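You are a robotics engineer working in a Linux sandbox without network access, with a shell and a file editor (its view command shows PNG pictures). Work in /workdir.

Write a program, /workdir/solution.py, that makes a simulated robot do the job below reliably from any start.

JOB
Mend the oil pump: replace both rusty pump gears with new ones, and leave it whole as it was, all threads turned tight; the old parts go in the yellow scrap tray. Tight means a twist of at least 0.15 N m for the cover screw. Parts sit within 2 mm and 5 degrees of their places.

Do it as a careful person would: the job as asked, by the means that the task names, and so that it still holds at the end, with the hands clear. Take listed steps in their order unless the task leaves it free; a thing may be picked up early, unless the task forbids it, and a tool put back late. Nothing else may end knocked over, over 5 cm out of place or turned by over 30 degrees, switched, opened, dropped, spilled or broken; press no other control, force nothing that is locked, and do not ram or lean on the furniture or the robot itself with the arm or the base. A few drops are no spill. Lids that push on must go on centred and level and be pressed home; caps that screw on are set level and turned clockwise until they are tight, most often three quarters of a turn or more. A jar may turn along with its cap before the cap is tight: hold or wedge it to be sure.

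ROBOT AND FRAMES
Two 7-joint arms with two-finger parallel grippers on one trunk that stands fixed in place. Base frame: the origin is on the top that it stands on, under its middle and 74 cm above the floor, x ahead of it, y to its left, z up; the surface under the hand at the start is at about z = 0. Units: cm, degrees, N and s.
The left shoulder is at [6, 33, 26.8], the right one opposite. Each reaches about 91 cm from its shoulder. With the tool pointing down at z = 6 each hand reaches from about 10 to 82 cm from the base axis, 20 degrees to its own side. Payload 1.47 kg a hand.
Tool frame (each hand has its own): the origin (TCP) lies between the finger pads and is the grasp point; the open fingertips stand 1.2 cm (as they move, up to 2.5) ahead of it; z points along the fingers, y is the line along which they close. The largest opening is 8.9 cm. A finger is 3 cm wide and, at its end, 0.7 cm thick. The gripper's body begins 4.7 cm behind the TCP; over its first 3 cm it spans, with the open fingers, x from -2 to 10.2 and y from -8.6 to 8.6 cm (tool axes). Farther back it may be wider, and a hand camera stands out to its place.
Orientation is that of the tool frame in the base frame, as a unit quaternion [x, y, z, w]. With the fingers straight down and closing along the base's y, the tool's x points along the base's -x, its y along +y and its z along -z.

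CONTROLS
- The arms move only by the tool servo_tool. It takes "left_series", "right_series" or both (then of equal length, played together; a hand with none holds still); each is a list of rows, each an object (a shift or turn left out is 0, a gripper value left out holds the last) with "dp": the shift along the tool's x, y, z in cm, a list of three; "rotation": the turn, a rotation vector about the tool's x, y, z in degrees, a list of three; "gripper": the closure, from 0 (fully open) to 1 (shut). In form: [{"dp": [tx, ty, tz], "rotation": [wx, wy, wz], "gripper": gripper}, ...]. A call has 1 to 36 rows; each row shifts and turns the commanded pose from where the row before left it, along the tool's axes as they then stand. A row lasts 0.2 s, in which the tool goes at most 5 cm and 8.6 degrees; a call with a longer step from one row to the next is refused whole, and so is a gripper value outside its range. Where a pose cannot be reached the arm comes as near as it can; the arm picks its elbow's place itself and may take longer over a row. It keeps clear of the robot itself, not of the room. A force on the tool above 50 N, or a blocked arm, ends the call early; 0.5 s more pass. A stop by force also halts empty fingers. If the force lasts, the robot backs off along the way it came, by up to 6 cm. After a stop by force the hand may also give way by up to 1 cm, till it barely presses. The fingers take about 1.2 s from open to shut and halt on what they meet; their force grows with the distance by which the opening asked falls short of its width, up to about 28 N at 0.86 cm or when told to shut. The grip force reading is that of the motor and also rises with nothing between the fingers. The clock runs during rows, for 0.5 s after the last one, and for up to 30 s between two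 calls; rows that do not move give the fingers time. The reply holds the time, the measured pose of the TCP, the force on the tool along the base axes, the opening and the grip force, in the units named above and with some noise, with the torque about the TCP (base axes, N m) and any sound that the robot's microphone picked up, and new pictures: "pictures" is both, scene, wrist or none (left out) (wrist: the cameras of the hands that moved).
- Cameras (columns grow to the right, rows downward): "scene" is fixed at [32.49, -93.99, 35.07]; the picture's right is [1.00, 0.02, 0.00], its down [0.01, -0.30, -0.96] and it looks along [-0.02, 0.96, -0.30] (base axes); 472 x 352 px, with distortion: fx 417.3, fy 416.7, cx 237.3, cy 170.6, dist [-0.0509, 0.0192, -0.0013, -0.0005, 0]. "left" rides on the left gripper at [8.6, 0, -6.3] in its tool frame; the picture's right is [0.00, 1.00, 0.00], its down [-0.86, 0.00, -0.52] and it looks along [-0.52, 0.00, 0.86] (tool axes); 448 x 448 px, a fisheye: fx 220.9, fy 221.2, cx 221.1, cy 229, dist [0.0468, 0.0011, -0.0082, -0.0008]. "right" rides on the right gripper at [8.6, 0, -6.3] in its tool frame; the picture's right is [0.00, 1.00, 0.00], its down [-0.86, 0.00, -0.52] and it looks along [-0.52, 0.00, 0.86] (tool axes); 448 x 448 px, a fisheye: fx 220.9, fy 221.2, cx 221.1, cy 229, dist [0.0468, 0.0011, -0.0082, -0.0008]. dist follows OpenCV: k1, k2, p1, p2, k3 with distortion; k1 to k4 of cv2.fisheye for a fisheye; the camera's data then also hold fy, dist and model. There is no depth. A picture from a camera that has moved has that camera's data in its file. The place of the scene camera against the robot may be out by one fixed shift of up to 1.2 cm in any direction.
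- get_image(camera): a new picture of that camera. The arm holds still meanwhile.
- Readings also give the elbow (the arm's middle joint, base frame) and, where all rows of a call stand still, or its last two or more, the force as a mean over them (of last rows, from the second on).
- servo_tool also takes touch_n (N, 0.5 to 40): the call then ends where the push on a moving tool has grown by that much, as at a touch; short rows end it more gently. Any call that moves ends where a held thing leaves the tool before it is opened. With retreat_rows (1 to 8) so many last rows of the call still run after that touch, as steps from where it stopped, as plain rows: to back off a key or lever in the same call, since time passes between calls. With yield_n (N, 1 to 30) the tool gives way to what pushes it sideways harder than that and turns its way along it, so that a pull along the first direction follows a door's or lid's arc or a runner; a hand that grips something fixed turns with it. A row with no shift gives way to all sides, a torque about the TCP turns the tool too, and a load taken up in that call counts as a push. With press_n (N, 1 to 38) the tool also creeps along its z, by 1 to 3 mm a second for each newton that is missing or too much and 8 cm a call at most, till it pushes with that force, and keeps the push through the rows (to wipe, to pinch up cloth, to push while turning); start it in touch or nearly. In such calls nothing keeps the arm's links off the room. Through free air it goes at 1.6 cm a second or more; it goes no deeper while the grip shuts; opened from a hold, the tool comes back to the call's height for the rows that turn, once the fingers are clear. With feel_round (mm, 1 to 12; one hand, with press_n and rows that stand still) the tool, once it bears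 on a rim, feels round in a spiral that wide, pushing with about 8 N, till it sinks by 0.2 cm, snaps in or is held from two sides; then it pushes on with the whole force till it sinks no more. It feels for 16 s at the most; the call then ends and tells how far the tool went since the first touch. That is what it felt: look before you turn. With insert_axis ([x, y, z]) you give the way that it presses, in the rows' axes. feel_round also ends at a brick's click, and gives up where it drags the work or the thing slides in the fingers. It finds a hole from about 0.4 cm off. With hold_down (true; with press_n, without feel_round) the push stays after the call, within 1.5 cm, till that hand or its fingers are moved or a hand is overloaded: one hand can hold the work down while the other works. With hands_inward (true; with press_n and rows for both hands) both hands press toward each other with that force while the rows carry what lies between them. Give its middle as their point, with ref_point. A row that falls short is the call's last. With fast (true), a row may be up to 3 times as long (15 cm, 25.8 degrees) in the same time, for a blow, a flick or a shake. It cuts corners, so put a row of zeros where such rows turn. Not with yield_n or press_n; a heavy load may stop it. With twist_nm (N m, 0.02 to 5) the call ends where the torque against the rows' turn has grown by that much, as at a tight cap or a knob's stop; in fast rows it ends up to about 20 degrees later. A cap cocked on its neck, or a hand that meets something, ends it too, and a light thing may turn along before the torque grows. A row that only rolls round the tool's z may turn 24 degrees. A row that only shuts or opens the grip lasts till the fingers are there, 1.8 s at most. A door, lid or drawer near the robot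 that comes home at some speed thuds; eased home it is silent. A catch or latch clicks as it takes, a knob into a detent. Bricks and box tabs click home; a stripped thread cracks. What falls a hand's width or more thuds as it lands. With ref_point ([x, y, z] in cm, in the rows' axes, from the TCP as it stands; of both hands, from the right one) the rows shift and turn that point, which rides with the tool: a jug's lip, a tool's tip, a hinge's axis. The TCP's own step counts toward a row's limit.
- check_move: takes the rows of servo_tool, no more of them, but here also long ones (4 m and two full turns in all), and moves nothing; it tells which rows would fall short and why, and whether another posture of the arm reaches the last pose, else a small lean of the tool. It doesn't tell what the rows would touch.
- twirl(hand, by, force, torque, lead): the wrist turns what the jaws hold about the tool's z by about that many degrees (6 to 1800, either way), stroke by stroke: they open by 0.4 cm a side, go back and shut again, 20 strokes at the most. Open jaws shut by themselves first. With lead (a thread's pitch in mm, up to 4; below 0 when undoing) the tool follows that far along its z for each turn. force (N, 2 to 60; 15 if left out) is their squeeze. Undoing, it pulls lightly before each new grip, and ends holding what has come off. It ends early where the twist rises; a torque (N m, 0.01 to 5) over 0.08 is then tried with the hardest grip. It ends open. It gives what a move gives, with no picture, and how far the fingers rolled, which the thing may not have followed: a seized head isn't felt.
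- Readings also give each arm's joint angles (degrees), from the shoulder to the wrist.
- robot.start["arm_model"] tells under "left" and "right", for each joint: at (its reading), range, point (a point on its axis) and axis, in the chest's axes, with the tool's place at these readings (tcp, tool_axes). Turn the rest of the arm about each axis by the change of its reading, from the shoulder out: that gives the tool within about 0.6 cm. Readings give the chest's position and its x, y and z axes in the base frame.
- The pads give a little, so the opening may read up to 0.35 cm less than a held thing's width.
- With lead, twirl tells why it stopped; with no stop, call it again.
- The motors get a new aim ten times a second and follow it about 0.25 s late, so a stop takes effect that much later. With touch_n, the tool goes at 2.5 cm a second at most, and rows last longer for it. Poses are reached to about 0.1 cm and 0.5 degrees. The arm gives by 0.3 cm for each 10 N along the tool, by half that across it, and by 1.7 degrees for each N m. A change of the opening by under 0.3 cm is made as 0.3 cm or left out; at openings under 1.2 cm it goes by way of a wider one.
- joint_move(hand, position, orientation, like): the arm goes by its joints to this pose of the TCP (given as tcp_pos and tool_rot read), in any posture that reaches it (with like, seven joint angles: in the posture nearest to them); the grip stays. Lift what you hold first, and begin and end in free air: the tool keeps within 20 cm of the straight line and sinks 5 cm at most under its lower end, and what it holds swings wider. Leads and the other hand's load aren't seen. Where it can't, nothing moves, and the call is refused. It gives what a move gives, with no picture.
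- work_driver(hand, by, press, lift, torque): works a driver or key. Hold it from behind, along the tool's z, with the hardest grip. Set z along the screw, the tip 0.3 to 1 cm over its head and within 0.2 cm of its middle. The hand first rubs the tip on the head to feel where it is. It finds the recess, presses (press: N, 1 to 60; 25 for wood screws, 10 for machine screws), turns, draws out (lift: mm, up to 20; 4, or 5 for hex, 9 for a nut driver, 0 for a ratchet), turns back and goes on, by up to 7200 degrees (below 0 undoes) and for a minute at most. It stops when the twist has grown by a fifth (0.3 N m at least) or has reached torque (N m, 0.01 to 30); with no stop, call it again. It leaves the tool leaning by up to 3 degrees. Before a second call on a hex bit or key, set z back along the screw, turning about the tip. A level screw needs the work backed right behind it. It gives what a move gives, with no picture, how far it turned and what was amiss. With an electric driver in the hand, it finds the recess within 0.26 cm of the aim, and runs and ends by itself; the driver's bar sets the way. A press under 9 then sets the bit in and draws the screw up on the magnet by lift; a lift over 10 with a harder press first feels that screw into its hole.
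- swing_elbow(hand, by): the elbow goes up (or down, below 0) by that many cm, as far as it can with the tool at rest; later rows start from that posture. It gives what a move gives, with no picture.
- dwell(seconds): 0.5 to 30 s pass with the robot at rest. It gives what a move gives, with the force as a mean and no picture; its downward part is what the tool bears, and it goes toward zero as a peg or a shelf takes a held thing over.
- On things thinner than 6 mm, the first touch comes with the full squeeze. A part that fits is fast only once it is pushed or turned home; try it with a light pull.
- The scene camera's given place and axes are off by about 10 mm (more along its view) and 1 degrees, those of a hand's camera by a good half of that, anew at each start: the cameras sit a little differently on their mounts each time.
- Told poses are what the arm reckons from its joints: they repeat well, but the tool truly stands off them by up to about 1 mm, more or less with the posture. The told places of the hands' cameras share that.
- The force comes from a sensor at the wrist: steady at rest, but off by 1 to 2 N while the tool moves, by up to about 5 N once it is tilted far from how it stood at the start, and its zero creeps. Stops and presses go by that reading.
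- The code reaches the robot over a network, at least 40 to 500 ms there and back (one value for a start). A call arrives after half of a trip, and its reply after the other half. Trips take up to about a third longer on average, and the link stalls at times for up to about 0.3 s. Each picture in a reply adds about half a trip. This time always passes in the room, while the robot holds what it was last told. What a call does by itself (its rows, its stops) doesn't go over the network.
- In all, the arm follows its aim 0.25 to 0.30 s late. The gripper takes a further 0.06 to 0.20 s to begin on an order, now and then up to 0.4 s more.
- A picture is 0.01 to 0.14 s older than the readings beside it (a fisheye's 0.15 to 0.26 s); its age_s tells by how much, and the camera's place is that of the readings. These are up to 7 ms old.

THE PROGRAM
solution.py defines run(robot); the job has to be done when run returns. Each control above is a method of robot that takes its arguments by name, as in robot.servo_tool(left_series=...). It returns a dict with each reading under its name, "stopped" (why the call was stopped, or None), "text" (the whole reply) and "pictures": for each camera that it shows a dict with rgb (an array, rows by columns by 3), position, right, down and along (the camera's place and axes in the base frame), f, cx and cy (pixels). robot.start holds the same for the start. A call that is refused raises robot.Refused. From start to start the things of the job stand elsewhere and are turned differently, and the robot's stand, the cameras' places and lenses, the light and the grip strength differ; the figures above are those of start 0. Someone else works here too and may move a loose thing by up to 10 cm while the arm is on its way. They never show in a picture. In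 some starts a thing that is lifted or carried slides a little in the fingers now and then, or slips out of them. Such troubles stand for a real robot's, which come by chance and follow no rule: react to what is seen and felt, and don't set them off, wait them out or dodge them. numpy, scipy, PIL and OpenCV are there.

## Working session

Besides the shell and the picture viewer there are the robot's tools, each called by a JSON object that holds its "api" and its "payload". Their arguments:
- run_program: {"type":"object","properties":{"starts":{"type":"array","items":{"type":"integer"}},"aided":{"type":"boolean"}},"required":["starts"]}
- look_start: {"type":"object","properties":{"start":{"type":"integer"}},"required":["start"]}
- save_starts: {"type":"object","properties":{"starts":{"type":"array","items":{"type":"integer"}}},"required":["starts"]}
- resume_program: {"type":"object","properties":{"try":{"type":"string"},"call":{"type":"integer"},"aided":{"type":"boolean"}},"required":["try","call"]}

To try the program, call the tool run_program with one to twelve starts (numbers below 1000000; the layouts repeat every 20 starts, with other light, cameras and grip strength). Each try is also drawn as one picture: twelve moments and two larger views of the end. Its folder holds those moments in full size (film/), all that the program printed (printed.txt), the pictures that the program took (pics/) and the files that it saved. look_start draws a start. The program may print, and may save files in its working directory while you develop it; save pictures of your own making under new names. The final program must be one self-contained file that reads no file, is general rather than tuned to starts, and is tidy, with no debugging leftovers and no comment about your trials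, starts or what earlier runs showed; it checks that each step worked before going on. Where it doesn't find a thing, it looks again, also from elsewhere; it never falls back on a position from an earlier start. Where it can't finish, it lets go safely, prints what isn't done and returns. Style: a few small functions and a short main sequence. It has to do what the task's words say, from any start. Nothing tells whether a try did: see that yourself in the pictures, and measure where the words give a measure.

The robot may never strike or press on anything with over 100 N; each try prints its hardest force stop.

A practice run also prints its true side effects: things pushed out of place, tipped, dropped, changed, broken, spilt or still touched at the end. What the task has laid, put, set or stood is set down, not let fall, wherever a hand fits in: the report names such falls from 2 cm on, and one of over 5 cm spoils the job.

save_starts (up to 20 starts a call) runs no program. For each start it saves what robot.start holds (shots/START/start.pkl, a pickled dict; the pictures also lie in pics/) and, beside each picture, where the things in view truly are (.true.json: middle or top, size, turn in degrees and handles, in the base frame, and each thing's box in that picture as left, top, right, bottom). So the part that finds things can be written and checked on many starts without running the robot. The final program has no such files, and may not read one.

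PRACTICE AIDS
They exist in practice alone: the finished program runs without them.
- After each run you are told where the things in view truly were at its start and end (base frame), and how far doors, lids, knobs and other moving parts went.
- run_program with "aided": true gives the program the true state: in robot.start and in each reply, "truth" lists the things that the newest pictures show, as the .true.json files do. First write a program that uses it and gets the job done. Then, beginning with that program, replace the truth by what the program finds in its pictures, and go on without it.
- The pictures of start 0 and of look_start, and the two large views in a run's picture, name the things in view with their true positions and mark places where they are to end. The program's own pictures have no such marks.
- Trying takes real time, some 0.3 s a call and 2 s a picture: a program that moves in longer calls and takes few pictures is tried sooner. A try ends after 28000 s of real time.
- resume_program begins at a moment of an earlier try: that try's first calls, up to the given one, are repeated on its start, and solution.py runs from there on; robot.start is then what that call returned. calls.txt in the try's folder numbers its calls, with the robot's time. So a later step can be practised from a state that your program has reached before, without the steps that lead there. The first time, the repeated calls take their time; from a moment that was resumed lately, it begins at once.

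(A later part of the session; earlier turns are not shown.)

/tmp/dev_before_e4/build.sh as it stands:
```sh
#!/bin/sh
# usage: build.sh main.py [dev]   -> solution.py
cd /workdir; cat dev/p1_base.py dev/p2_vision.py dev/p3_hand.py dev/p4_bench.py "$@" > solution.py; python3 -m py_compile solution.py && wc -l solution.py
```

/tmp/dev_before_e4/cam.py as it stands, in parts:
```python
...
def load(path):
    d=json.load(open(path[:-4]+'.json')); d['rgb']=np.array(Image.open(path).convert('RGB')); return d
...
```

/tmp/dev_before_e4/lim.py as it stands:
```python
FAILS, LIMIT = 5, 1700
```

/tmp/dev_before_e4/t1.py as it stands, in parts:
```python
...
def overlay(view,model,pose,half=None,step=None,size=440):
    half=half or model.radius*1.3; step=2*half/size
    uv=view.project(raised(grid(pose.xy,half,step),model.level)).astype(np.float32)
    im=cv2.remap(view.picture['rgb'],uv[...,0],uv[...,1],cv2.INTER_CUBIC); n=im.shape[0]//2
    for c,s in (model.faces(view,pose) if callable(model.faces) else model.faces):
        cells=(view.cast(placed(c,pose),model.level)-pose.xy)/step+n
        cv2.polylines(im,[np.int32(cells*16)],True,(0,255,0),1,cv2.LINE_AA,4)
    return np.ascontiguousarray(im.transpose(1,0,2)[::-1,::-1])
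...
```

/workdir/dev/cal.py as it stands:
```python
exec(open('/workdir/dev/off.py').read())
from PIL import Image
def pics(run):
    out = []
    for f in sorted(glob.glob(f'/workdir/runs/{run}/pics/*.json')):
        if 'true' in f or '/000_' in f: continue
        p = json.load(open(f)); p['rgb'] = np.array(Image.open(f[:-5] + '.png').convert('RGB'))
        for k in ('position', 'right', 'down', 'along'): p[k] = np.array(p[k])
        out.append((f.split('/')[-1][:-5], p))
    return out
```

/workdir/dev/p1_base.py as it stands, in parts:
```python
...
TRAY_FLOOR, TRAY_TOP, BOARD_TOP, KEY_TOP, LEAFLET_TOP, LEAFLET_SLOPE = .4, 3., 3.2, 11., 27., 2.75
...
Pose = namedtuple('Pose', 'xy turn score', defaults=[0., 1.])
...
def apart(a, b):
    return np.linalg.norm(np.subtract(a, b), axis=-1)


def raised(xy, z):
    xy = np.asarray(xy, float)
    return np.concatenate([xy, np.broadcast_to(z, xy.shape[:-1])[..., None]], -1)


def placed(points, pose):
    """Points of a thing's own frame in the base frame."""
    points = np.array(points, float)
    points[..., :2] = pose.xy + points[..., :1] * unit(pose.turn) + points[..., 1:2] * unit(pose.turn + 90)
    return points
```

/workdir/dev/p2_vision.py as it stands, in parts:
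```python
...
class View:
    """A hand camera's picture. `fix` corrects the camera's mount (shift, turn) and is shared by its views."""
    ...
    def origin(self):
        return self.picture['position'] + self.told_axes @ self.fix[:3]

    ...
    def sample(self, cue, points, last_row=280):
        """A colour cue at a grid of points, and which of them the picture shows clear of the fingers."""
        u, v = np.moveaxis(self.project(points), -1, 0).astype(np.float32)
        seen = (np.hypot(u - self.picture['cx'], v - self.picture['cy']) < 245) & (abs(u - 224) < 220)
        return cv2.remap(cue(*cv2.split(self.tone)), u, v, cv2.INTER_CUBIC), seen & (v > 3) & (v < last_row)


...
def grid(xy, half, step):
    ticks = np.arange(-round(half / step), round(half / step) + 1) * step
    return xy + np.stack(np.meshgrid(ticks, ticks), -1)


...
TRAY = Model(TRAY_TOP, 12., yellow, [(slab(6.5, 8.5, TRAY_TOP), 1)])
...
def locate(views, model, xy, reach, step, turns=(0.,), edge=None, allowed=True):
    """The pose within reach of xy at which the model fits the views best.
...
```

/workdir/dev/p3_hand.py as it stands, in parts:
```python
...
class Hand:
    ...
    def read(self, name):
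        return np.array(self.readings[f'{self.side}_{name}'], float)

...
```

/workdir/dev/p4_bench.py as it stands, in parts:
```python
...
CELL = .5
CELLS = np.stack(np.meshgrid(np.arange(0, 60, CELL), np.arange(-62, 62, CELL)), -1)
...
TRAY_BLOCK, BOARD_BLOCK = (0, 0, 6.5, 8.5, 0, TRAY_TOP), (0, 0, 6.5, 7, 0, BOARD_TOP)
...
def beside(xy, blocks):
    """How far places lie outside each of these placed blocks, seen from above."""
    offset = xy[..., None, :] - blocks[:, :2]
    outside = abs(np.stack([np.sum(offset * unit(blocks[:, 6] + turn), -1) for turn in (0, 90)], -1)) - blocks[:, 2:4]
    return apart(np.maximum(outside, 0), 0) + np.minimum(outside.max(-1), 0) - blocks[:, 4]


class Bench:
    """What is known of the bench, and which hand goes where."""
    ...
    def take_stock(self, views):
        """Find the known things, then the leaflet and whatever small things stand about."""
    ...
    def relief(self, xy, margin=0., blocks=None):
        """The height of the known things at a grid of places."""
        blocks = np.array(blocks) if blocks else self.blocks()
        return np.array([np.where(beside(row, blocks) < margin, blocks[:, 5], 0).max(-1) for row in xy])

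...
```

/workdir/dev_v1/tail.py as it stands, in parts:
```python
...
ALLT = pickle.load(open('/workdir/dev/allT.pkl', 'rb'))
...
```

View /workdir/runs/043_start216/film.png

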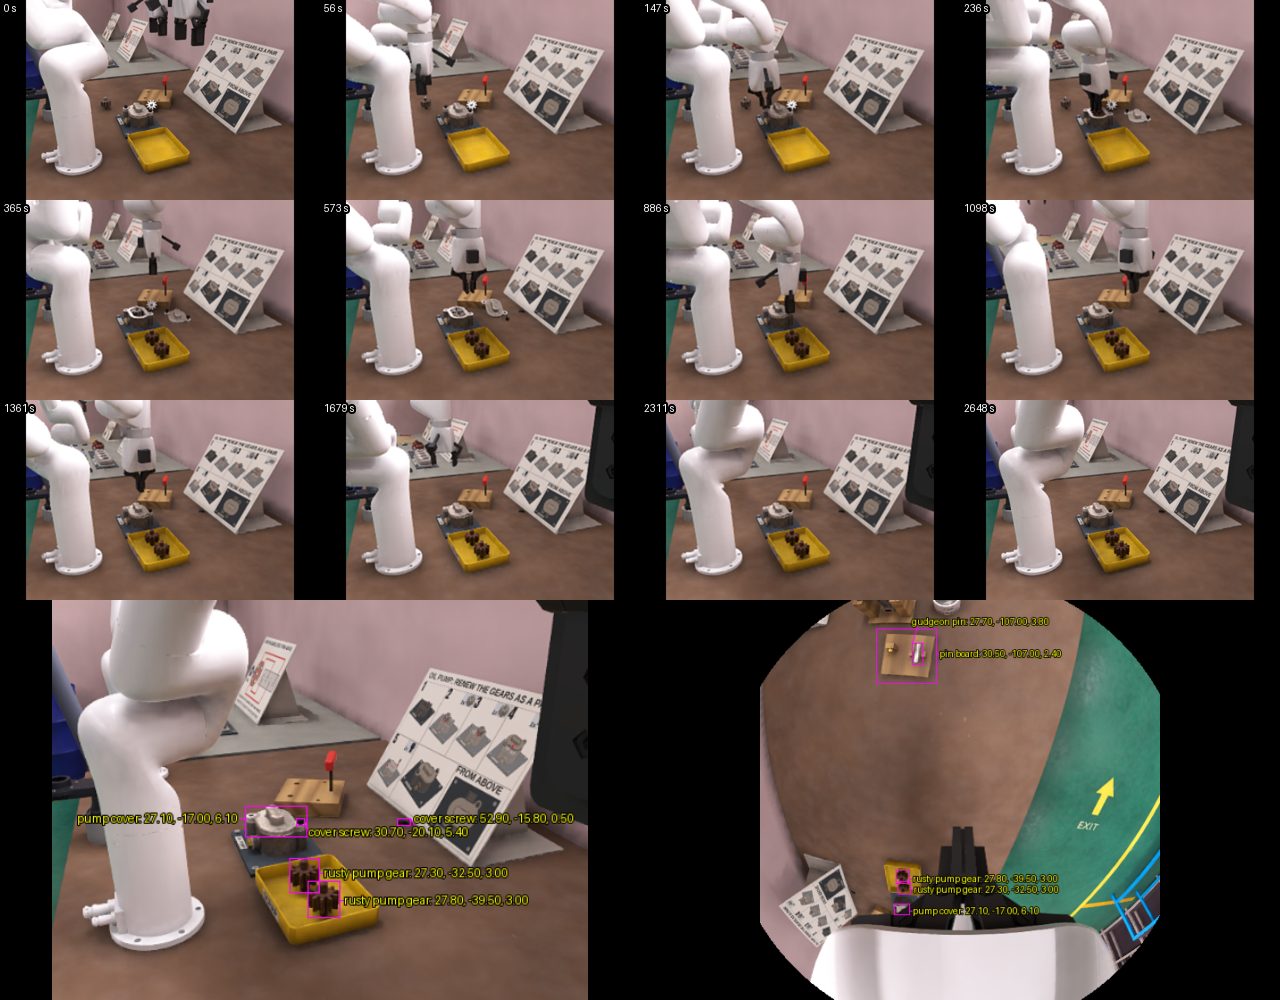

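View /workdir/runs/043_start222/film.png

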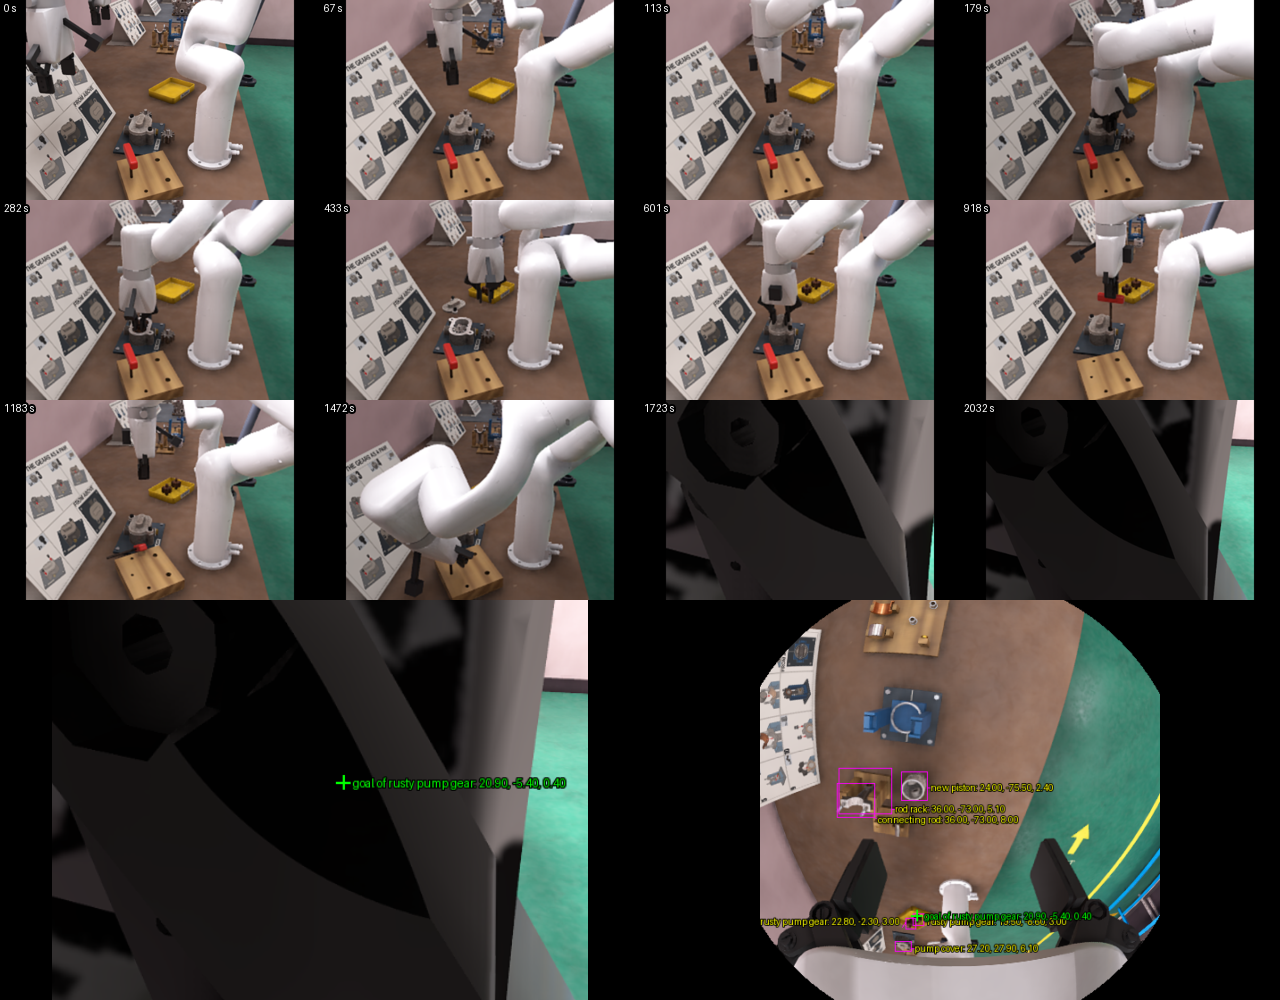

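```bash
cd /workdir && echo "FAILS, LIMIT = 9, 2100" > dev/lim.py && dev/build.sh dev/p5_job.py dev/lim.py dev/tail.py && cat dev/lg dev/sum && cat > /tmp/a.py <<'E'
exec(open('/workdir/dev/cal.py').read())
tiles=[]
for run in sorted(glob.glob('/workdir/runs/043_*')):
    run=run.split('/')[-1]; n=int(run.split('start')[1])
    T = {t['name']: t for t in ALLT[n % 20] if 'centre' in t}
    if 'yellow scrap tray' not in T: continue
    xy=np.array(T['yellow scrap tray']['centre'][:2]); out=[]
    for name,p in pics(run):
        if 'scene' in name or apart(p['position'][:2],xy)>3 or abs(p['position'][2]-30.3)>1.5: continue
        v=View(p,np.zeros(6)); tray=locate([v],TRAY,xy,3,.3,T['yellow scrap tray']['yaw']+90+np.arange(-10,11,5))
        cells = grid(tray.xy, 11, .1)
        inside = beside(cells, np.array([(*tray.xy, *TRAY_BLOCK[2:], tray.turn)]))[..., 0] < -.6
        shown, _ = v.sample(yellow, raised(cells, TRAY_TOP))
        out.append(round(float(np.sum(shown[inside] < .5) * .01),1))
        if n==215: tiles.append(overlay(v,TRAY,tray,12,200,False)[:200,:200])
    print(n,out)
cv2.imwrite('/tmp/m.png',np.hstack(tiles[:7])[...,::-1])
E
python3 /tmp/a.py
```

```text
1595 solution.py
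#!/bin/sh
# usage: lg RUN PATTERN BEFORE AFTER [MAXCOUNT] : compact log excerpt (ALL=1 keeps plain moves, checks and locates)
X="= choose\|= free_spot\|= use\|^ *[0-9.]* #[0-9]* pic [a-z]*$\|None$"
[ -z "$ALL" ] && X="$X\|#[0-9]* check \|! choose\|#[0-9]* [lr] [0-9]* \[.*Tz [-0-9.]* *$\|= lower\|^ File\|^ *~\|^ *\^"
[ -n "$NL" ] && X="$X\|= locate"
sed -e 's/ stopped in row \([0-9]*\) ([a-z]* hand): \(.\{18\}\).*/ STOP\1 \2/' -e "s/{'touch_n': \([0-9]*\)}/t\1/" -e 's/ J7 [-0-9.]* Q [^]]*]//' -e 's/servo //' -e 's/  */ /g' /workdir/runs/$1/log.txt | grep -v "$X" | grep -m ${5:-1} -B $3 -A $4 -- "$2" | cut -c1-${W:-170} | sed 's/^ *[0-9.]* //'
#!/bin/sh
# usage: sum RUN : one-line outline of each start's log
for d in /workdir/runs/$1_*; do echo "== $(basename $d)"; sed -e 's/^ *[0-9.]* #\([0-9]*\) */\1 /' $d/log.txt | grep -v "! choose" | grep -E "^[0-9]+ (DROP|MISS|! (persist|${2:-tighten_screw|return_key|lift_cover|fit_cover|scrap_gear|fit_gear|run_in_screw}) |> (lay_key|stand_key|snatch|shift_gear|fetch_stray|turn_over|insert_screw|feel_on_housing) |< find )" | grep -v "let go')" | sed -e 's/Trouble//' -e 's/ arr(24,)//' -e 's/^\([0-9]* > [a-z_]* *[A-Z_]*\) .*/\1/' -e 's/  */ /g' -e 's/< find P/F/' | cut -c1-60 | tr '\n' '|' | cut -c1-${W:-900}; echo; done
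212 [0.0, 0.0, 9.0, 9.0, 8.9, 9.1, 18.4, 18.2]
213 [0.0, 0.0, 11.8, 11.7, 11.8, 11.8, 22.4, 22.6]
214 [0.0, 0.0, 0.0, 10.7, 10.4, 10.5, 10.6, 20.4, 20.2]
215 [0.0, 0.0, 0.0, 0.0, 17.5, 17.7, 17.0, 18.4]
216 [0.0, 0.0, 8.8, 9.2, 9.1, 9.1, 19.8, 19.2]
217 [0.0, 0.0, 8.8, 8.7, 8.7, 8.8, 18.8, 19.2]
218 [0.0, 0.0, 9.1, 9.5, 9.2, 9.2, 20.6, 20.9]
219 [0.0, 0.0, 10.0, 10.2, 10.3, 10.1, 19.8, 19.5]
220 [0.0, 0.0, 10.4, 10.2, 10.4, 10.2, 22.7, 22.5]
221 [0.0, 0.1, 0.0, 8.9, 9.0, 9.0, 8.8, 19.3, 19.6]
222 [0.0, 0.0, 9.3, 9.4, 9.4, 9.4, 18.8, 18.8]
```

{"api": "run_program", "payload": {"starts": [215,216,222], "aided": true}}

```text
start 215: the program ran to its end; ended at 827 s after 422 calls; force stops 0; side effects: none; picture: runs/044_start215/film.png
truly, at the start (base frame, cm): new pump gear middle [10.8, -10.0, 2.6], turned -142.0 degrees; new pump gear middle [21.2, 18.0, 2.6], turned 161.0 degrees; pump cover middle [22.2, -17.0, 6.1], turned -90.0 degrees; cover screw middle [18.7, -13.9, 5.4], turned -90.0 degrees; cover screw middle [25.7, -20.1, 5.4], turned -90.0 degrees; yellow scrap tray top [27.9, -40.5, 0.4], turned -101.0 degrees; red hex key middle [41.2, -6.2, 5.7], turned -82.0 degrees; yellow scrap tray middle [27.9, -40.5, 1.5], turned -101.0 degrees; leaflet middle [57.5, -14.4, 13.3], turned -93.0 degrees; gear board middle [37.1, -6.7, 1.6], turned -82.0 degrees
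truly, at the end (base frame, cm): new pump gear middle [22.2, -18.8, 3.7], turned 178.0 degrees; new pump gear middle [22.2, -15.2, 3.7], turned 127.0 degrees; pump cover middle [22.2, -17.1, 6.1], turned -90.0 degrees; cover screw middle [18.7, -13.9, 5.4], turned 126.0 degrees; cover screw middle [25.7, -20.1, 5.4], turned 118.0 degrees; rusty pump gear middle [28.6, -37.0, 3.0], turned -152.0 degrees; rusty pump gear middle [27.2, -44.0, 3.0], turned -117.0 degrees; yellow scrap tray top [27.9, -40.5, 0.4], turned -101.0 degrees; gudgeon pin middle [22.7, -107.0, 3.8], turned -90.0 degrees; pin board middle [25.5, -107.0, 2.4], turned -90.0 degrees; connecting rod middle [31.0, -118.0, 8.0], turned -90.0 degrees
t 827.3 calls 422

start 216: the program ran to its end; ended at 1047 s after 536 calls; force stops 0; side effects: none; picture: runs/044_start216/film.png
truly, at the start (base frame, cm): new pump gear middle [18.6, 0.8, 2.6], turned 12.0 degrees; new pump gear middle [35.3, -7.3, 2.2], turned 154.0 degrees; pump cover middle [27.2, -17.0, 6.1], turned -90.0 degrees; cover screw middle [23.7, -13.9, 5.4], turned -90.0 degrees; cover screw middle [30.7, -20.1, 5.4], turned -90.0 degrees; yellow scrap tray top [27.6, -36.0, 0.4], turned -87.0 degrees; red hex key middle [43.4, -1.1, 5.7], turned -117.0 degrees; gear board middle [39.7, 0.8, 1.6], turned -117.0 degrees; yellow scrap tray middle [27.6, -36.0, 1.5], turned -87.0 degrees; leaflet middle [64.6, -14.5, 13.3], turned -91.0 degrees
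truly, at the end (base frame, cm): new pump gear middle [27.2, -15.2, 3.7], turned -18.0 degrees; new pump gear middle [27.2, -18.8, 3.7], turned 144.0 degrees; pump cover middle [27.2, -17.0, 6.1], turned -90.0 degrees; cover screw middle [23.7, -13.9, 5.4], turned 3.0 degrees; cover screw middle [30.7, -20.1, 5.4], turned 10.0 degrees; rusty pump gear middle [27.4, -32.6, 3.0], turned -124.0 degrees; rusty pump gear middle [27.8, -39.5, 3.0], turned -116.0 degrees; gudgeon pin middle [27.7, -107.0, 3.8], turned -90.0 degrees
lift_cover: a part did not come free
tighten_screw: a part slipped out of the fingers
t 1047.2 calls 536

start 222: the program ran to its end; ended at 864 s after 408 calls; force stops 0; side effects: none; picture: runs/044_start222/film.png
truly, at the start (base frame, cm): new pump gear middle [18.6, 29.2, 2.6], turned -151.0 degrees; new pump gear middle [27.5, 18.7, 2.6], turned -151.0 degrees; pump cover middle [27.2, 28.0, 6.1], turned -90.0 degrees; cover screw middle [23.7, 31.1, 5.4], turned -90.0 degrees; cover screw middle [30.7, 24.9, 5.4], turned -90.0 degrees; yellow scrap tray top [20.9, -5.4, 0.4], turned -118.0 degrees; leaflet middle [50.0, 35.6, 13.3], turned -93.0 degrees; red hex key middle [25.3, 47.9, 5.7], turned -62.0 degrees; gear board middle [21.6, 46.0, 1.6], turned -62.0 degrees; yellow scrap tray middle [20.9, -5.4, 1.5], turned -118.0 degrees
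truly, at the end (base frame, cm): pump cover middle [27.1, 28.0, 6.1], turned -90.0 degrees; cover screw middle [23.7, 31.1, 5.4], turned 124.0 degrees; cover screw middle [30.7, 24.9, 5.4], turned 117.0 degrees; rusty pump gear middle [22.8, -2.2, 3.0], turned -139.0 degrees; rusty pump gear middle [19.5, -8.6, 3.0], turned -132.0 degrees; yellow scrap tray top [20.9, -5.4, 0.4], turned -118.0 degrees; connecting rod middle [36.0, -73.0, 8.0], turned -90.0 degrees; new piston middle [24.0, -75.5, 2.4], turned -66.0 degrees; rod rack middle [36.0, -73.0, 5.1], turned -90.0 degrees
t 863.9 calls 408
```

```bash
cd /workdir; cat dev/m_screw.py dev/m_post.py; cat dev/ed.py
```

```text
FAILS, LIMIT = 5, 3000
def run(robot):
    bench = Bench(robot)
    globals()['LIMIT'] = robot.start['time'] + 900
    for hand in bench.hands: hand.rise()
    persist(bench, find_parts)
    bench.go_for(bench.pump.xy)
    print('ok', persist(bench, run_in_screw, 0), persist(bench, run_in_screw, 1))
    bench.look_at(bench.pump.xy, 20)
def run(robot):
    bench = Bench(robot)
    for hand in bench.hands[::-1]:
        bench.other(hand).park()
        s = np.sign(hand.base[1])
        def q(tag): print(hand.side[0], tag, np.round(hand.read('joint angles')).astype(int), 'elbow', hand.read('elbow'))
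        def go(r, az, z, swing, tilt=0):
            try: hand.travel(Goal(hand.base + r * unit(az), z, az + swing, tilt), 16)
            except Trouble as e: print(e)
        def reset(az):
            hand.readings = robot.joint_move(hand=hand.side, position=[*(hand.base + 36 * unit(az)), 34], orientation=tool_axes(az, 0).as_quat().tolist(), like=[-s * az, -10, 0, 100, 0, 90, 0])
            hand.track(afresh=True); q('reset'); print(hand.readings['time'], hand.here)
        go(30, -s * 40, 16, 0); q('a')
        go(20, 0, 16, 0); q('b')
        go(14.5, 0, 14, 0, -12); q('c')
        go(50, -s * 40, 16, 100); q('d')
        go(30, -s * 40, 16, 0); q('e')
        hand.readings = robot.swing_elbow(hand=hand.side, by=30); q('swing')
        go(14.5, 0, 14, 0, -12); q('c')
        go(50, -s * 40, 16, 100); q('d')
        go(30, -s * 40, 25, 0); q('e')
        print(hand.readings['time']); reset(-s * 40)
def sub(p, pairs):
    p='/workdir/dev/'+p; s=open(p).read()
    for a,b in pairs:
        assert s.count(a)==1,(p,a,s.count(a))
        s=s.replace(a,b)
    open(p,'w').write(s)
def between(p,a,b,new):
    p='/workdir/dev/'+p; s=open(p).read(); i=s.index(a); j=s.index(b,i); open(p,'w').write(s[:i]+new+s[j:])
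```

```bash
cd /workdir && cat > /tmp/b.py <<'E'
import sys,json,glob
run=sys.argv[1]; lo,hi=int(sys.argv[2]),int(sys.argv[3])
calls={int(l.split()[0]):l.split() for l in open(f'/workdir/runs/{run}/calls.txt')}
fs=sorted(glob.glob(f'/workdir/runs/{run}/pics/*.json'),key=lambda f:int(f.split('/')[-1].split('_')[0]))
fs=[f for f in fs if '/000_' not in f and 'true' not in f]
gi=[n for n,c in calls.items() if c[3]=='get_image']
out=[]
for n,f in zip(gi,fs):
    if lo<=n<=hi:
        p=json.load(open(f)); out.append(f"{n}@{float(calls[n][1]):.0f}:{f.split('/')[-1][:-5].replace('_right','R').replace('_left','L')}({p['position'][0]:.0f},{p['position'][1]:.0f},{p['position'][2]:.0f})")
print(len(gi),len(fs)); print(' '.join(out))
E
python3 /tmp/b.py 043_start216 270 800; python3 /tmp/b.py 043_start222 380 900
```

```text
347 347
283@464:323R(30,-21,21) 287@468:327R(28,-15,21) 291@473:331R(36,-26,22) 295@476:335R(47,-27,22) 299@479:339R(53,-18,22) 303@482:343R(49,-8,22) 307@486:347R(38,-7,22) 311@489:352R(31,-16,22) 324@513:365R(35,-26,22) 328@516:370R(46,-27,22) 332@520:374R(52,-18,22) 336@522:378R(48,-8,22) 340@526:382R(37,-7,22) 344@529:386R(30,-16,22) 357@553:400R(35,-24,22) 361@556:404R(47,-24,22) 365@558:408R(53,-15,22) 369@562:412R(47,-5,22) 373@565:416R(36,-4,22) 377@569:420R(30,-14,22) 381@576:425R(11,-9,26) 395@614:440R(15,-21,22) 399@616:444R(23,-13,22) 403@620:448R(21,-2,22) 409@630:454R(10,1,22) 413@632:458R(4,-18,22) 431@682:478R(23,-27,22) 435@686:482R(34,-26,22) 439@689:486R(38,-15,22) 443@692:490R(32,-7,22) 447@694:494R(20,-8,22) 451@698:498R(16,-18,22) 455@707:502R(23,-34,22) 459@713:506R(34,-37,22) 463@716:511R(42,-30,22) 467@720:515R(39,-19,22) 471@724:519R(28,-16,22) 475@727:523R(20,-23,22) 479@737:527R(37,-29,22) 483@742:531R(48,-31,22) 487@744:535R(55,-23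,22) 491@747:539R(52,-12,22) 495@750:543R(41,-10,22) 499@753:548R(34,-18,22) 503@765:552R(17,5,26) 518@801:568R(22,-8,22) 522@806:572R(30,-0,22) 526@809:576R(29,11,22) 530@811:580R(18,15,22) 534@815:584R(10,8,22) 538@817:588R(11,-4,22) 575@912:627R(24,-29,22) 579@917:631R(35,-29,22) 583@920:635R(41,-19,22) 587@923:639R(35,-10,22) 591@925:643R(24,-10,22) 595@929:647R(18,-19,22) 599@938:652R(33,-21,22) 603@942:656R(44,-20,22) 607@946:660R(49,-10,22) 611@948:664R(43,-1,22) 615@950:668R(32,-2,22) 619@955:672R(27,-12,22) 623@966:676R(45,-24,22) 627@969:680R(56,-26,22) 631@972:684R(59,-7,22) 635@976:688R(48,-5,22) 639@979:692R(41,-14,22) 643@991:697R(17,5,26) 649@1012:703L(21,-13,28) 653@1015:707L(24,-16,21) 657@1019:711L(28,-15,21) 661@1022:715L(28,-22,21) 665@1025:719L(34,-21,28) 669@1029:723L(33,-14,21) 673@1031:727L(32,-11,21) 683@1067:738R(24,-29,22) 687@1072:742R(35,-29,22) 691@1075:746R(41,-19,22) 695@1078:750R(35,-10,22) 699@1081:754R(24,-10,22) 703@1084:758R(18,-19,22) 707@1094:762R(33,-21,22) 711@1098:767R(44,-20,22) 715@1101:771R(49,-10,22) 719@1104:775R(43,-1,22) 723@1106:779R(32,-2,22) 727@1109:783R(27,-12,22) 731@1122:787R(45,-24,22) 735@1124:791R(56,-26,22) 739@1127:795R(59,-7,22) 743@1130:799R(48,-5,22) 749@1136:805R(41,-13,22) 753@1149:809R(17,6,26) 764@1194:821R(24,-29,22) 768@1198:825R(35,-29,22) 772@1201:829R(41,-19,22) 776@1204:833R(35,-10,22) 780@1206:837R(24,-10,22) 784@1210:841R(18,-19,22) 788@1220:845R(33,-21,22) 792@1225:850R(44,-20,22) 796@1228:854R(49,-10,22) 800@1231:858R(43,-1,22)
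115 115
447@1185:501L(18,22,28) 451@1188:505L(30,12,28) 455@1195:509L(44,16,28) 459@1199:513L(37,42,28) 463@1204:517L(22,37,28) 468@1216:522L(14,27,28) 472@1219:526L(29,23,28) 478@1226:532L(40,33,28) 482@1230:536L(37,48,28) 486@1235:540L(22,53,28) 490@1239:544L(11,42,28) 494@1250:549L(43,-2,26) 501@1275:556R(27,29,21) 505@1279:560R(28,25,28) 511@1289:566R(25,28,21) 515@1293:570R(24,28,21) 552@1367:608L(28,1,28) 556@1370:612L(32,-14,28) 562@1377:618L(47,-17,28) 566@1380:622L(58,-6,28) 570@1385:627L(53,8,28) 574@1388:631L(38,12,28) 578@1395:635L(21,47,30) 582@1398:639L(21,46,23) 586@1405:643L(23,44,23) 592@1415:649L(50,-2,21) 598@1424:655L(49,3,21) 615@1483:673L(27,47,32) 619@1486:677L(27,47,26) 623@1492:681L(25,49,26) 670@1666:730L(24,-9,28) 674@1670:734L(24,-24,28) 678@1674:738L(38,-31,28) 682@1677:742L(51,-23,28) 686@1681:746L(50,-7,28) 690@1685:750L(37,-0,28) 694@1691:754L(34,-5,28) 698@1694:758L(39,-20,28) 702@1698:762L(53,-24,28) 706@1701:766L(64,-13,28) 710@1705:770L(60,2,28) 714@1708:774L(45,6,28) 718@1714:778L(44,3,26) 738@1768:799L(29,3,28) 742@1772:803L(34,-11,28) 748@1779:809L(49,-14,28) 752@1783:813L(59,-2,28) 756@1788:817L(39,15,28) 760@1794:821L(39,-15,26) 778@1859:840L(24,-9,28) 782@1863:844L(26,-24,28) 788@1870:850L(39,-31,28) 792@1874:854L(52,-22,28) 796@1878:858L(51,-7,28) 800@1882:862L(37,-0,28) 804@1889:866L(21,46,30) 808@1894:870L(21,46,23) 812@1901:874L(23,43,23) 818@1912:881L(39,-16,21) 824@1921:887L(39,-10,21) 842@1986:905L(28,46,32) 846@1989:909L(27,47,26) 850@1995:913L(26,49,26) 864@2026:928L(26,49,30)
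```

```bash
cd /workdir; cat dev/mont.py; cat > /tmp/c.py <<'E'
import sys,cv2,numpy as np
run=sys.argv[1]; ims=[]
for n in sys.argv[2:]:
    s='right' if n[-1]=='R' else 'left'
    im=cv2.imread(f'/workdir/runs/{run}/pics/{int(n[:-1]):03d}_{s}.png')[:330]; cv2.putText(im,n,(5,25),0,.8,(0,0,255),2); ims.append(im)
ims+=[ims[0]*0]*(-len(ims)%3)
cv2.imwrite('/tmp/m.png',np.vstack([np.hstack(ims[i:i+3]) for i in range(0,len(ims),3)]))
E
python3 /tmp/c.py 043_start216 676R 680R 684R 688R 692R 697R; cp /tmp/m.png /tmp/m1.png;  python3 /tmp/c.py 043_start222 532L 627L 643L 774L 874L 928L;  python3 /tmp/b.py 043_start216 1000 1200
```

```text
import sys
from PIL import Image
def mont(files,out,cols=2,scale=2,rot=False,crop=None):
    ims=[Image.open(f).convert('RGB') if isinstance(f,str) else Image.fromarray(f) for f in files]
    if crop: ims=[i.crop(crop) for i in ims]
    if rot: ims=[i.rotate(180) for i in ims]
    ims=[i.resize((int(i.width*scale),int(i.height*scale)),Image.BICUBIC) for i in ims]
    w=max(i.width for i in ims);h=max(i.height for i in ims)
    W=Image.new('RGB',(w*min(cols,len(ims)),h*((len(ims)+cols-1)//cols)))
    for j,i in enumerate(ims): W.paste(i,((j%cols)*w,(j//cols)*h))
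    W.save(out)
347 347
1000@1518:1062R(16,-22,22) 1004@1526:1066R(25,-15,22) 1008@1528:1070R(24,-4,22) 1014@1534:1076R(14,0,22) 1018@1539:1080R(6,-18,22) 1022@1548:1084R(28,-39,22) 1028@1554:1090R(38,-45,22) 1032@1557:1094R(48,-40,22) 1036@1560:1098R(48,-29,22) 1040@1562:1102R(38,-23,22) 1044@1566:1106R(29,-28,22) 1048@1580:1110R(24,-44,22) 1052@1582:1114R(31,-53,22) 1056@1586:1118R(42,-50,22) 1062@1593:1124R(46,-39,22) 1066@1596:1129R(38,-31,22) 1070@1601:1133R(27,-34,22) 1075@1616:1138R(14,-45,22) 1079@1620:1142R(24,-41,22) 1083@1628:1146R(25,-29,22) 1087@1631:1150R(16,-23,22) 1091@1638:1154R(37,-0,22) 1095@1643:1158R(47,5,22) 1099@1646:1162R(48,16,22) 1103@1648:1166R(39,22,22) 1107@1650:1170R(29,18,22) 1111@1654:1174R(28,7,22) 1116@1674:1179L(6,18,22) 1120@1677:1183L(13,-0,22) 1124@1680:1188L(24,4,22) 1128@1686:1192L(25,15,22) 1132@1689:1196L(17,22,22) 1140@1712:1204R(27,-56,22) 1144@1714:1208R(31,-66,22) 1148@1717:1212R(42,-67,22) 1152@1720:1216R(45,-48,22) 1156@1723:1220R(34,-47,22) 1160@1737:1224R(21,-46,22) 1164@1739:1228R(27,-55,22) 1170@1746:1234R(38,-54,22) 1174@1748:1238R(43,-43,22) 1178@1750:1242R(36,-34,22) 1182@1755:1246R(25,-35,22) 1186@1766:1250R(6,-50,22) 1192@1774:1257R(4,-61,22) 1196@1777:1261R(13,-68,22) 1200@1781:1265R(24,-64,22)
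```

View /tmp/m1.png

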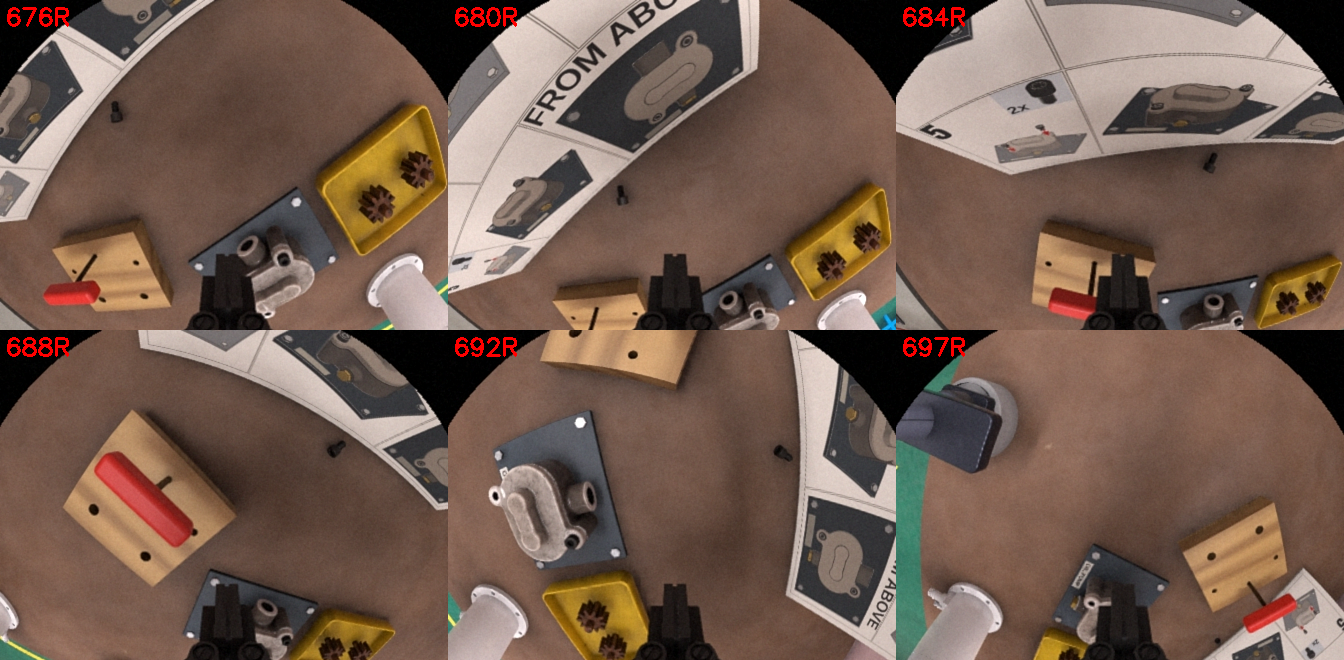

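View /tmp/m.png

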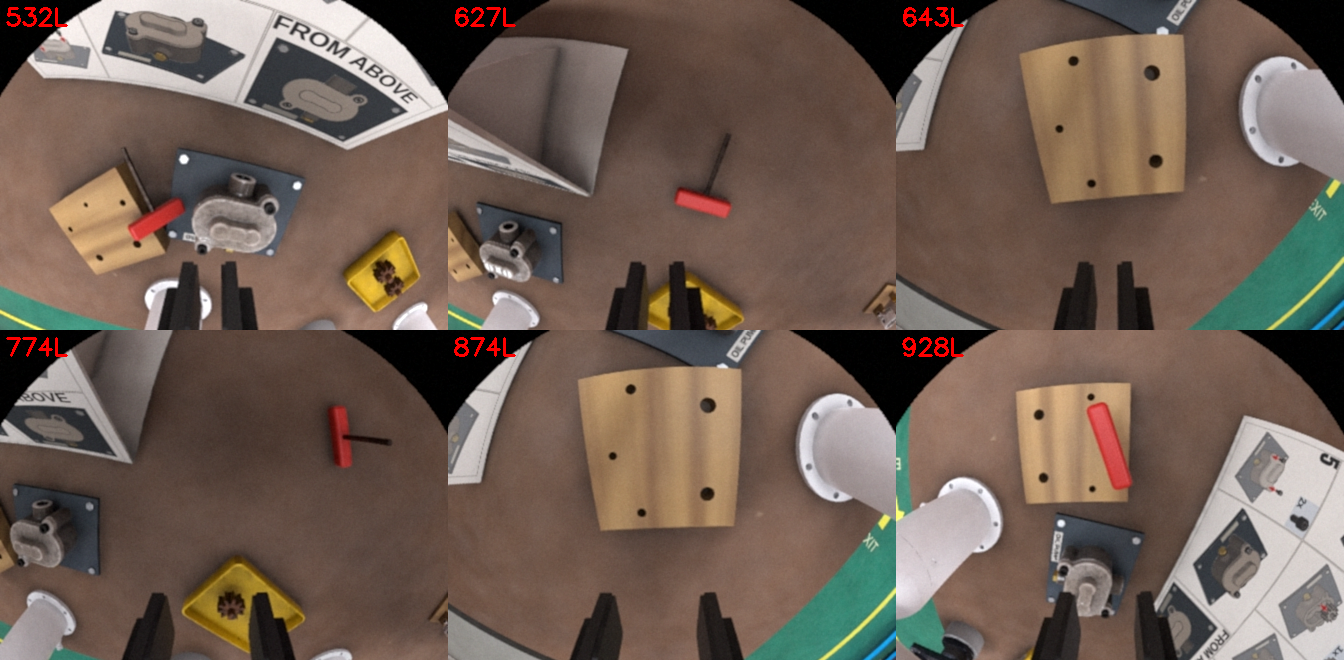

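```bash
cd /workdir && cat > /tmp/d.py <<'E'
exec(open('/workdir/dev/cal.py').read())
def fake(run):
    b=Bench.__new__(Bench); b.hands=[]
    for s,y in (('right',-33),('left',33)):
        h=Hand.__new__(Hand); h.side=s; h.base=np.array([6.,y]); b.hands.append(h)
    b.pump=b.tray=b.board=b.cover=b.key=b.home=None; b.leaflet=[]; b.spots=[]; b.misses=[]
    ps=sorted(pics(run),key=lambda p:int(p[0].split('_')[0]))
    b.take_stock([View(p,np.zeros(6)) for _,p in ps[:6]]); return b,dict(ps)
if __name__=='__main__':
  for run in sorted(glob.glob('/workdir/runs/043_*')):
    run=run.split('/')[-1]; n=int(run.split('start')[1])
    L=[t for t in ALLT[n%20] if t['name']=='leaflet'][0]
    b,ps=fake(run); B=np.array(b.leaflet)
    y=L['centre'][1]; row=B[abs(B[:,1]-y)<1.3]
    print(n,L['centre'],L.get('size'),L['yaw'],'front',(row[:,0]-9.5).min(),'d',round(L['centre'][0]-(row[:,0]-9.5).min(),1),'y',B[:,1].min(),B[:,1].max())
E
python3 /tmp/d.py; python3 /tmp/b.py 043_start216 800 1000 | tr ' ' '\n' | awk 'NR%3==0' | tr '\n' ' ';  python3 /tmp/b.py 043_start216 1200 1800 | tr ' ' '\n' | awk 'NR%4==0' | tr '\n' ' '
```

```text
212 [60.7, -9.8, 13.3] [42.0, 19.3, 26.5] -90.0 front 48.5 d 12.2 y -62.0 60.5
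213 [54.2, 16.1, 13.3] [42.0, 19.3, 26.5] -88.0 front 44.5 d 9.7 y -62.0 60.5
214 [59.5, -32.5, 13.3] [42.0, 19.3, 26.5] -85.0 front 49.5 d 10.0 y -62.0 60.5
215 [57.5, -14.3, 13.3] [42.0, 19.3, 26.5] -93.0 front 49.5 d 8.0 y -62.0 60.5
216 [64.6, -14.5, 13.3] [42.0, 19.3, 26.5] -91.0 front 52.5 d 12.1 y -62.0 60.5
217 [62.0, -0.7, 13.3] [42.0, 19.3, 26.5] -90.0 front 50.5 d 11.5 y -62.0 60.5
218 [54.2, -5.5, 13.3] [42.0, 19.3, 26.5] -94.0 front 44.5 d 9.7 y -62.0 60.5
219 [47.8, 1.2, 13.3] [42.0, 19.3, 26.5] -95.0 front 37.5 d 10.3 y -62.0 60.5
220 [58.1, -21.6, 13.3] [42.0, 19.3, 26.5] -71.0 front 47.5 d 10.6 y -62.0 60.5
221 [59.3, 16.2, 13.3] [42.0, 19.3, 26.5] -87.0 front 48.5 d 10.8 y -62.0 60.5
222 [50.0, 35.6, 13.3] [42.0, 19.3, 26.5] -93.0 front 40.5 d 9.5 y -62.0 60.5
223 [54.1, 5.2, 13.3] [42.0, 19.3, 26.5] -94.0 front 42.5 d 11.6 y -62.0 60.5
800@1231:858R(43,-1,22) 812@1249:870R(45,-24,22) 824@1257:882R(48,-5,22) 838@1280:896R(19,4,26) 856@1330:915R(41,-19,22) 868@1338:927R(18,-19,22) 880@1354:939R(49,-10,22) 892@1362:952R(27,-12,22) 904@1380:964R(59,-7,22) 918@1399:978R(17,5,26) 936@1447:997R(41,-19,22) 948@1457:1009R(18,-19,22) 960@1473:1021R(49,-10,22) 972@1482:1033R(27,-12,22) 984@1500:1045R(58,2,22) 996@1509:1057R(36,-2,22) 1204@1785:1269R(25,-53,22) 1220@1810:1285R(27,-55,22) 1240@1849:1305L(28,28,22) 1256@1863:1321L(28,39,22) 1272@1895:1338L(14,45,22) 1288@1920:1354L(27,56,22) 1304@1942:1370L(28,74,22) 1320@1966:1386L(24,64,22) 1338@1996:1405L(21,4,26) 1367@2048:1434L(18,70,22) 1394@2110:1462L(19,47,22) 1412@2126:1480L(8,63,22) 1439@2192:1508L(28,54,22) 1457@2208:1526L(9,52,22) 1484@2265:1553L(28,65,22) 1502@2287:1571L(12,53,22) 1518@2301:1587L(-4,63,22) 1534@2323:1604L(24,64,22) 1550@2341:1620L(12,53,22) 1566@2354:1636L(-4,63,22) 1582@2377:1652L(22,81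,22) 1598@2401:1668L(21,3,26) 1627@2455:1698L(11,83,22) 1654@2514:1725L(18,62,22) 1672@2529:1743L(4,75,22) 1699@2592:1771L(26,70,22) 1717@2605:1789L(7,64,22) 
```

```bash
cd /workdir && cat > /tmp/e.py <<'E'
__name__='x'
exec(open('/tmp/d.py').read())
tiles=[]
for run in sorted(glob.glob('/workdir/runs/043_*')):
    run=run.split('/')[-1]; n=int(run.split('start')[1])
    L=[t for t in ALLT[n%20] if t['name']=='leaflet'][0]
    b,ps=fake(run); free=np.zeros(CELLS.shape[:2],bool); ever=free.copy()
    for k,(name,p) in enumerate(ps.items()):
        if k>=(60 if n==216 else 6) and not (n==216 and 676<=int(name.split('_')[0])<=697): continue
        view=View(p,np.zeros(6))
        is_bare, seen = view.sample(bare, raised(CELLS, 0), last_row=235)
        seen &= apart(CELLS, view.origin[:2]) < .9 * view.origin[2]
        free[seen] = is_bare[seen] > .5; ever|=seen
    im=np.uint8(np.dstack([free*200+(~ever)*90]*3)); im[...,2]+=np.uint8(55*(b.relief(CELLS,0,b.leaflet)>0))
    im=cv2.resize(im,None,fx=1.7,fy=1.7,interpolation=0)
    c=placed([(-21,-9.65),(21,-9.65),(21,9.65),(-21,9.65)],Pose(np.array(L['centre'][:2]),L['yaw']))
    cv2.polylines(im,[np.int32((c-[0,-62])/CELL*1.7)],True,(0,255,0),1); cv2.putText(im,str(n),(2,16),0,.6,(255,0,0),2); tiles.append(im)
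cv2.imwrite('/tmp/m.png',np.vstack([np.hstack(tiles[:6]),np.hstack(tiles[6:])]))
E
python3 /tmp/e.py
```

```text
(no output)
```

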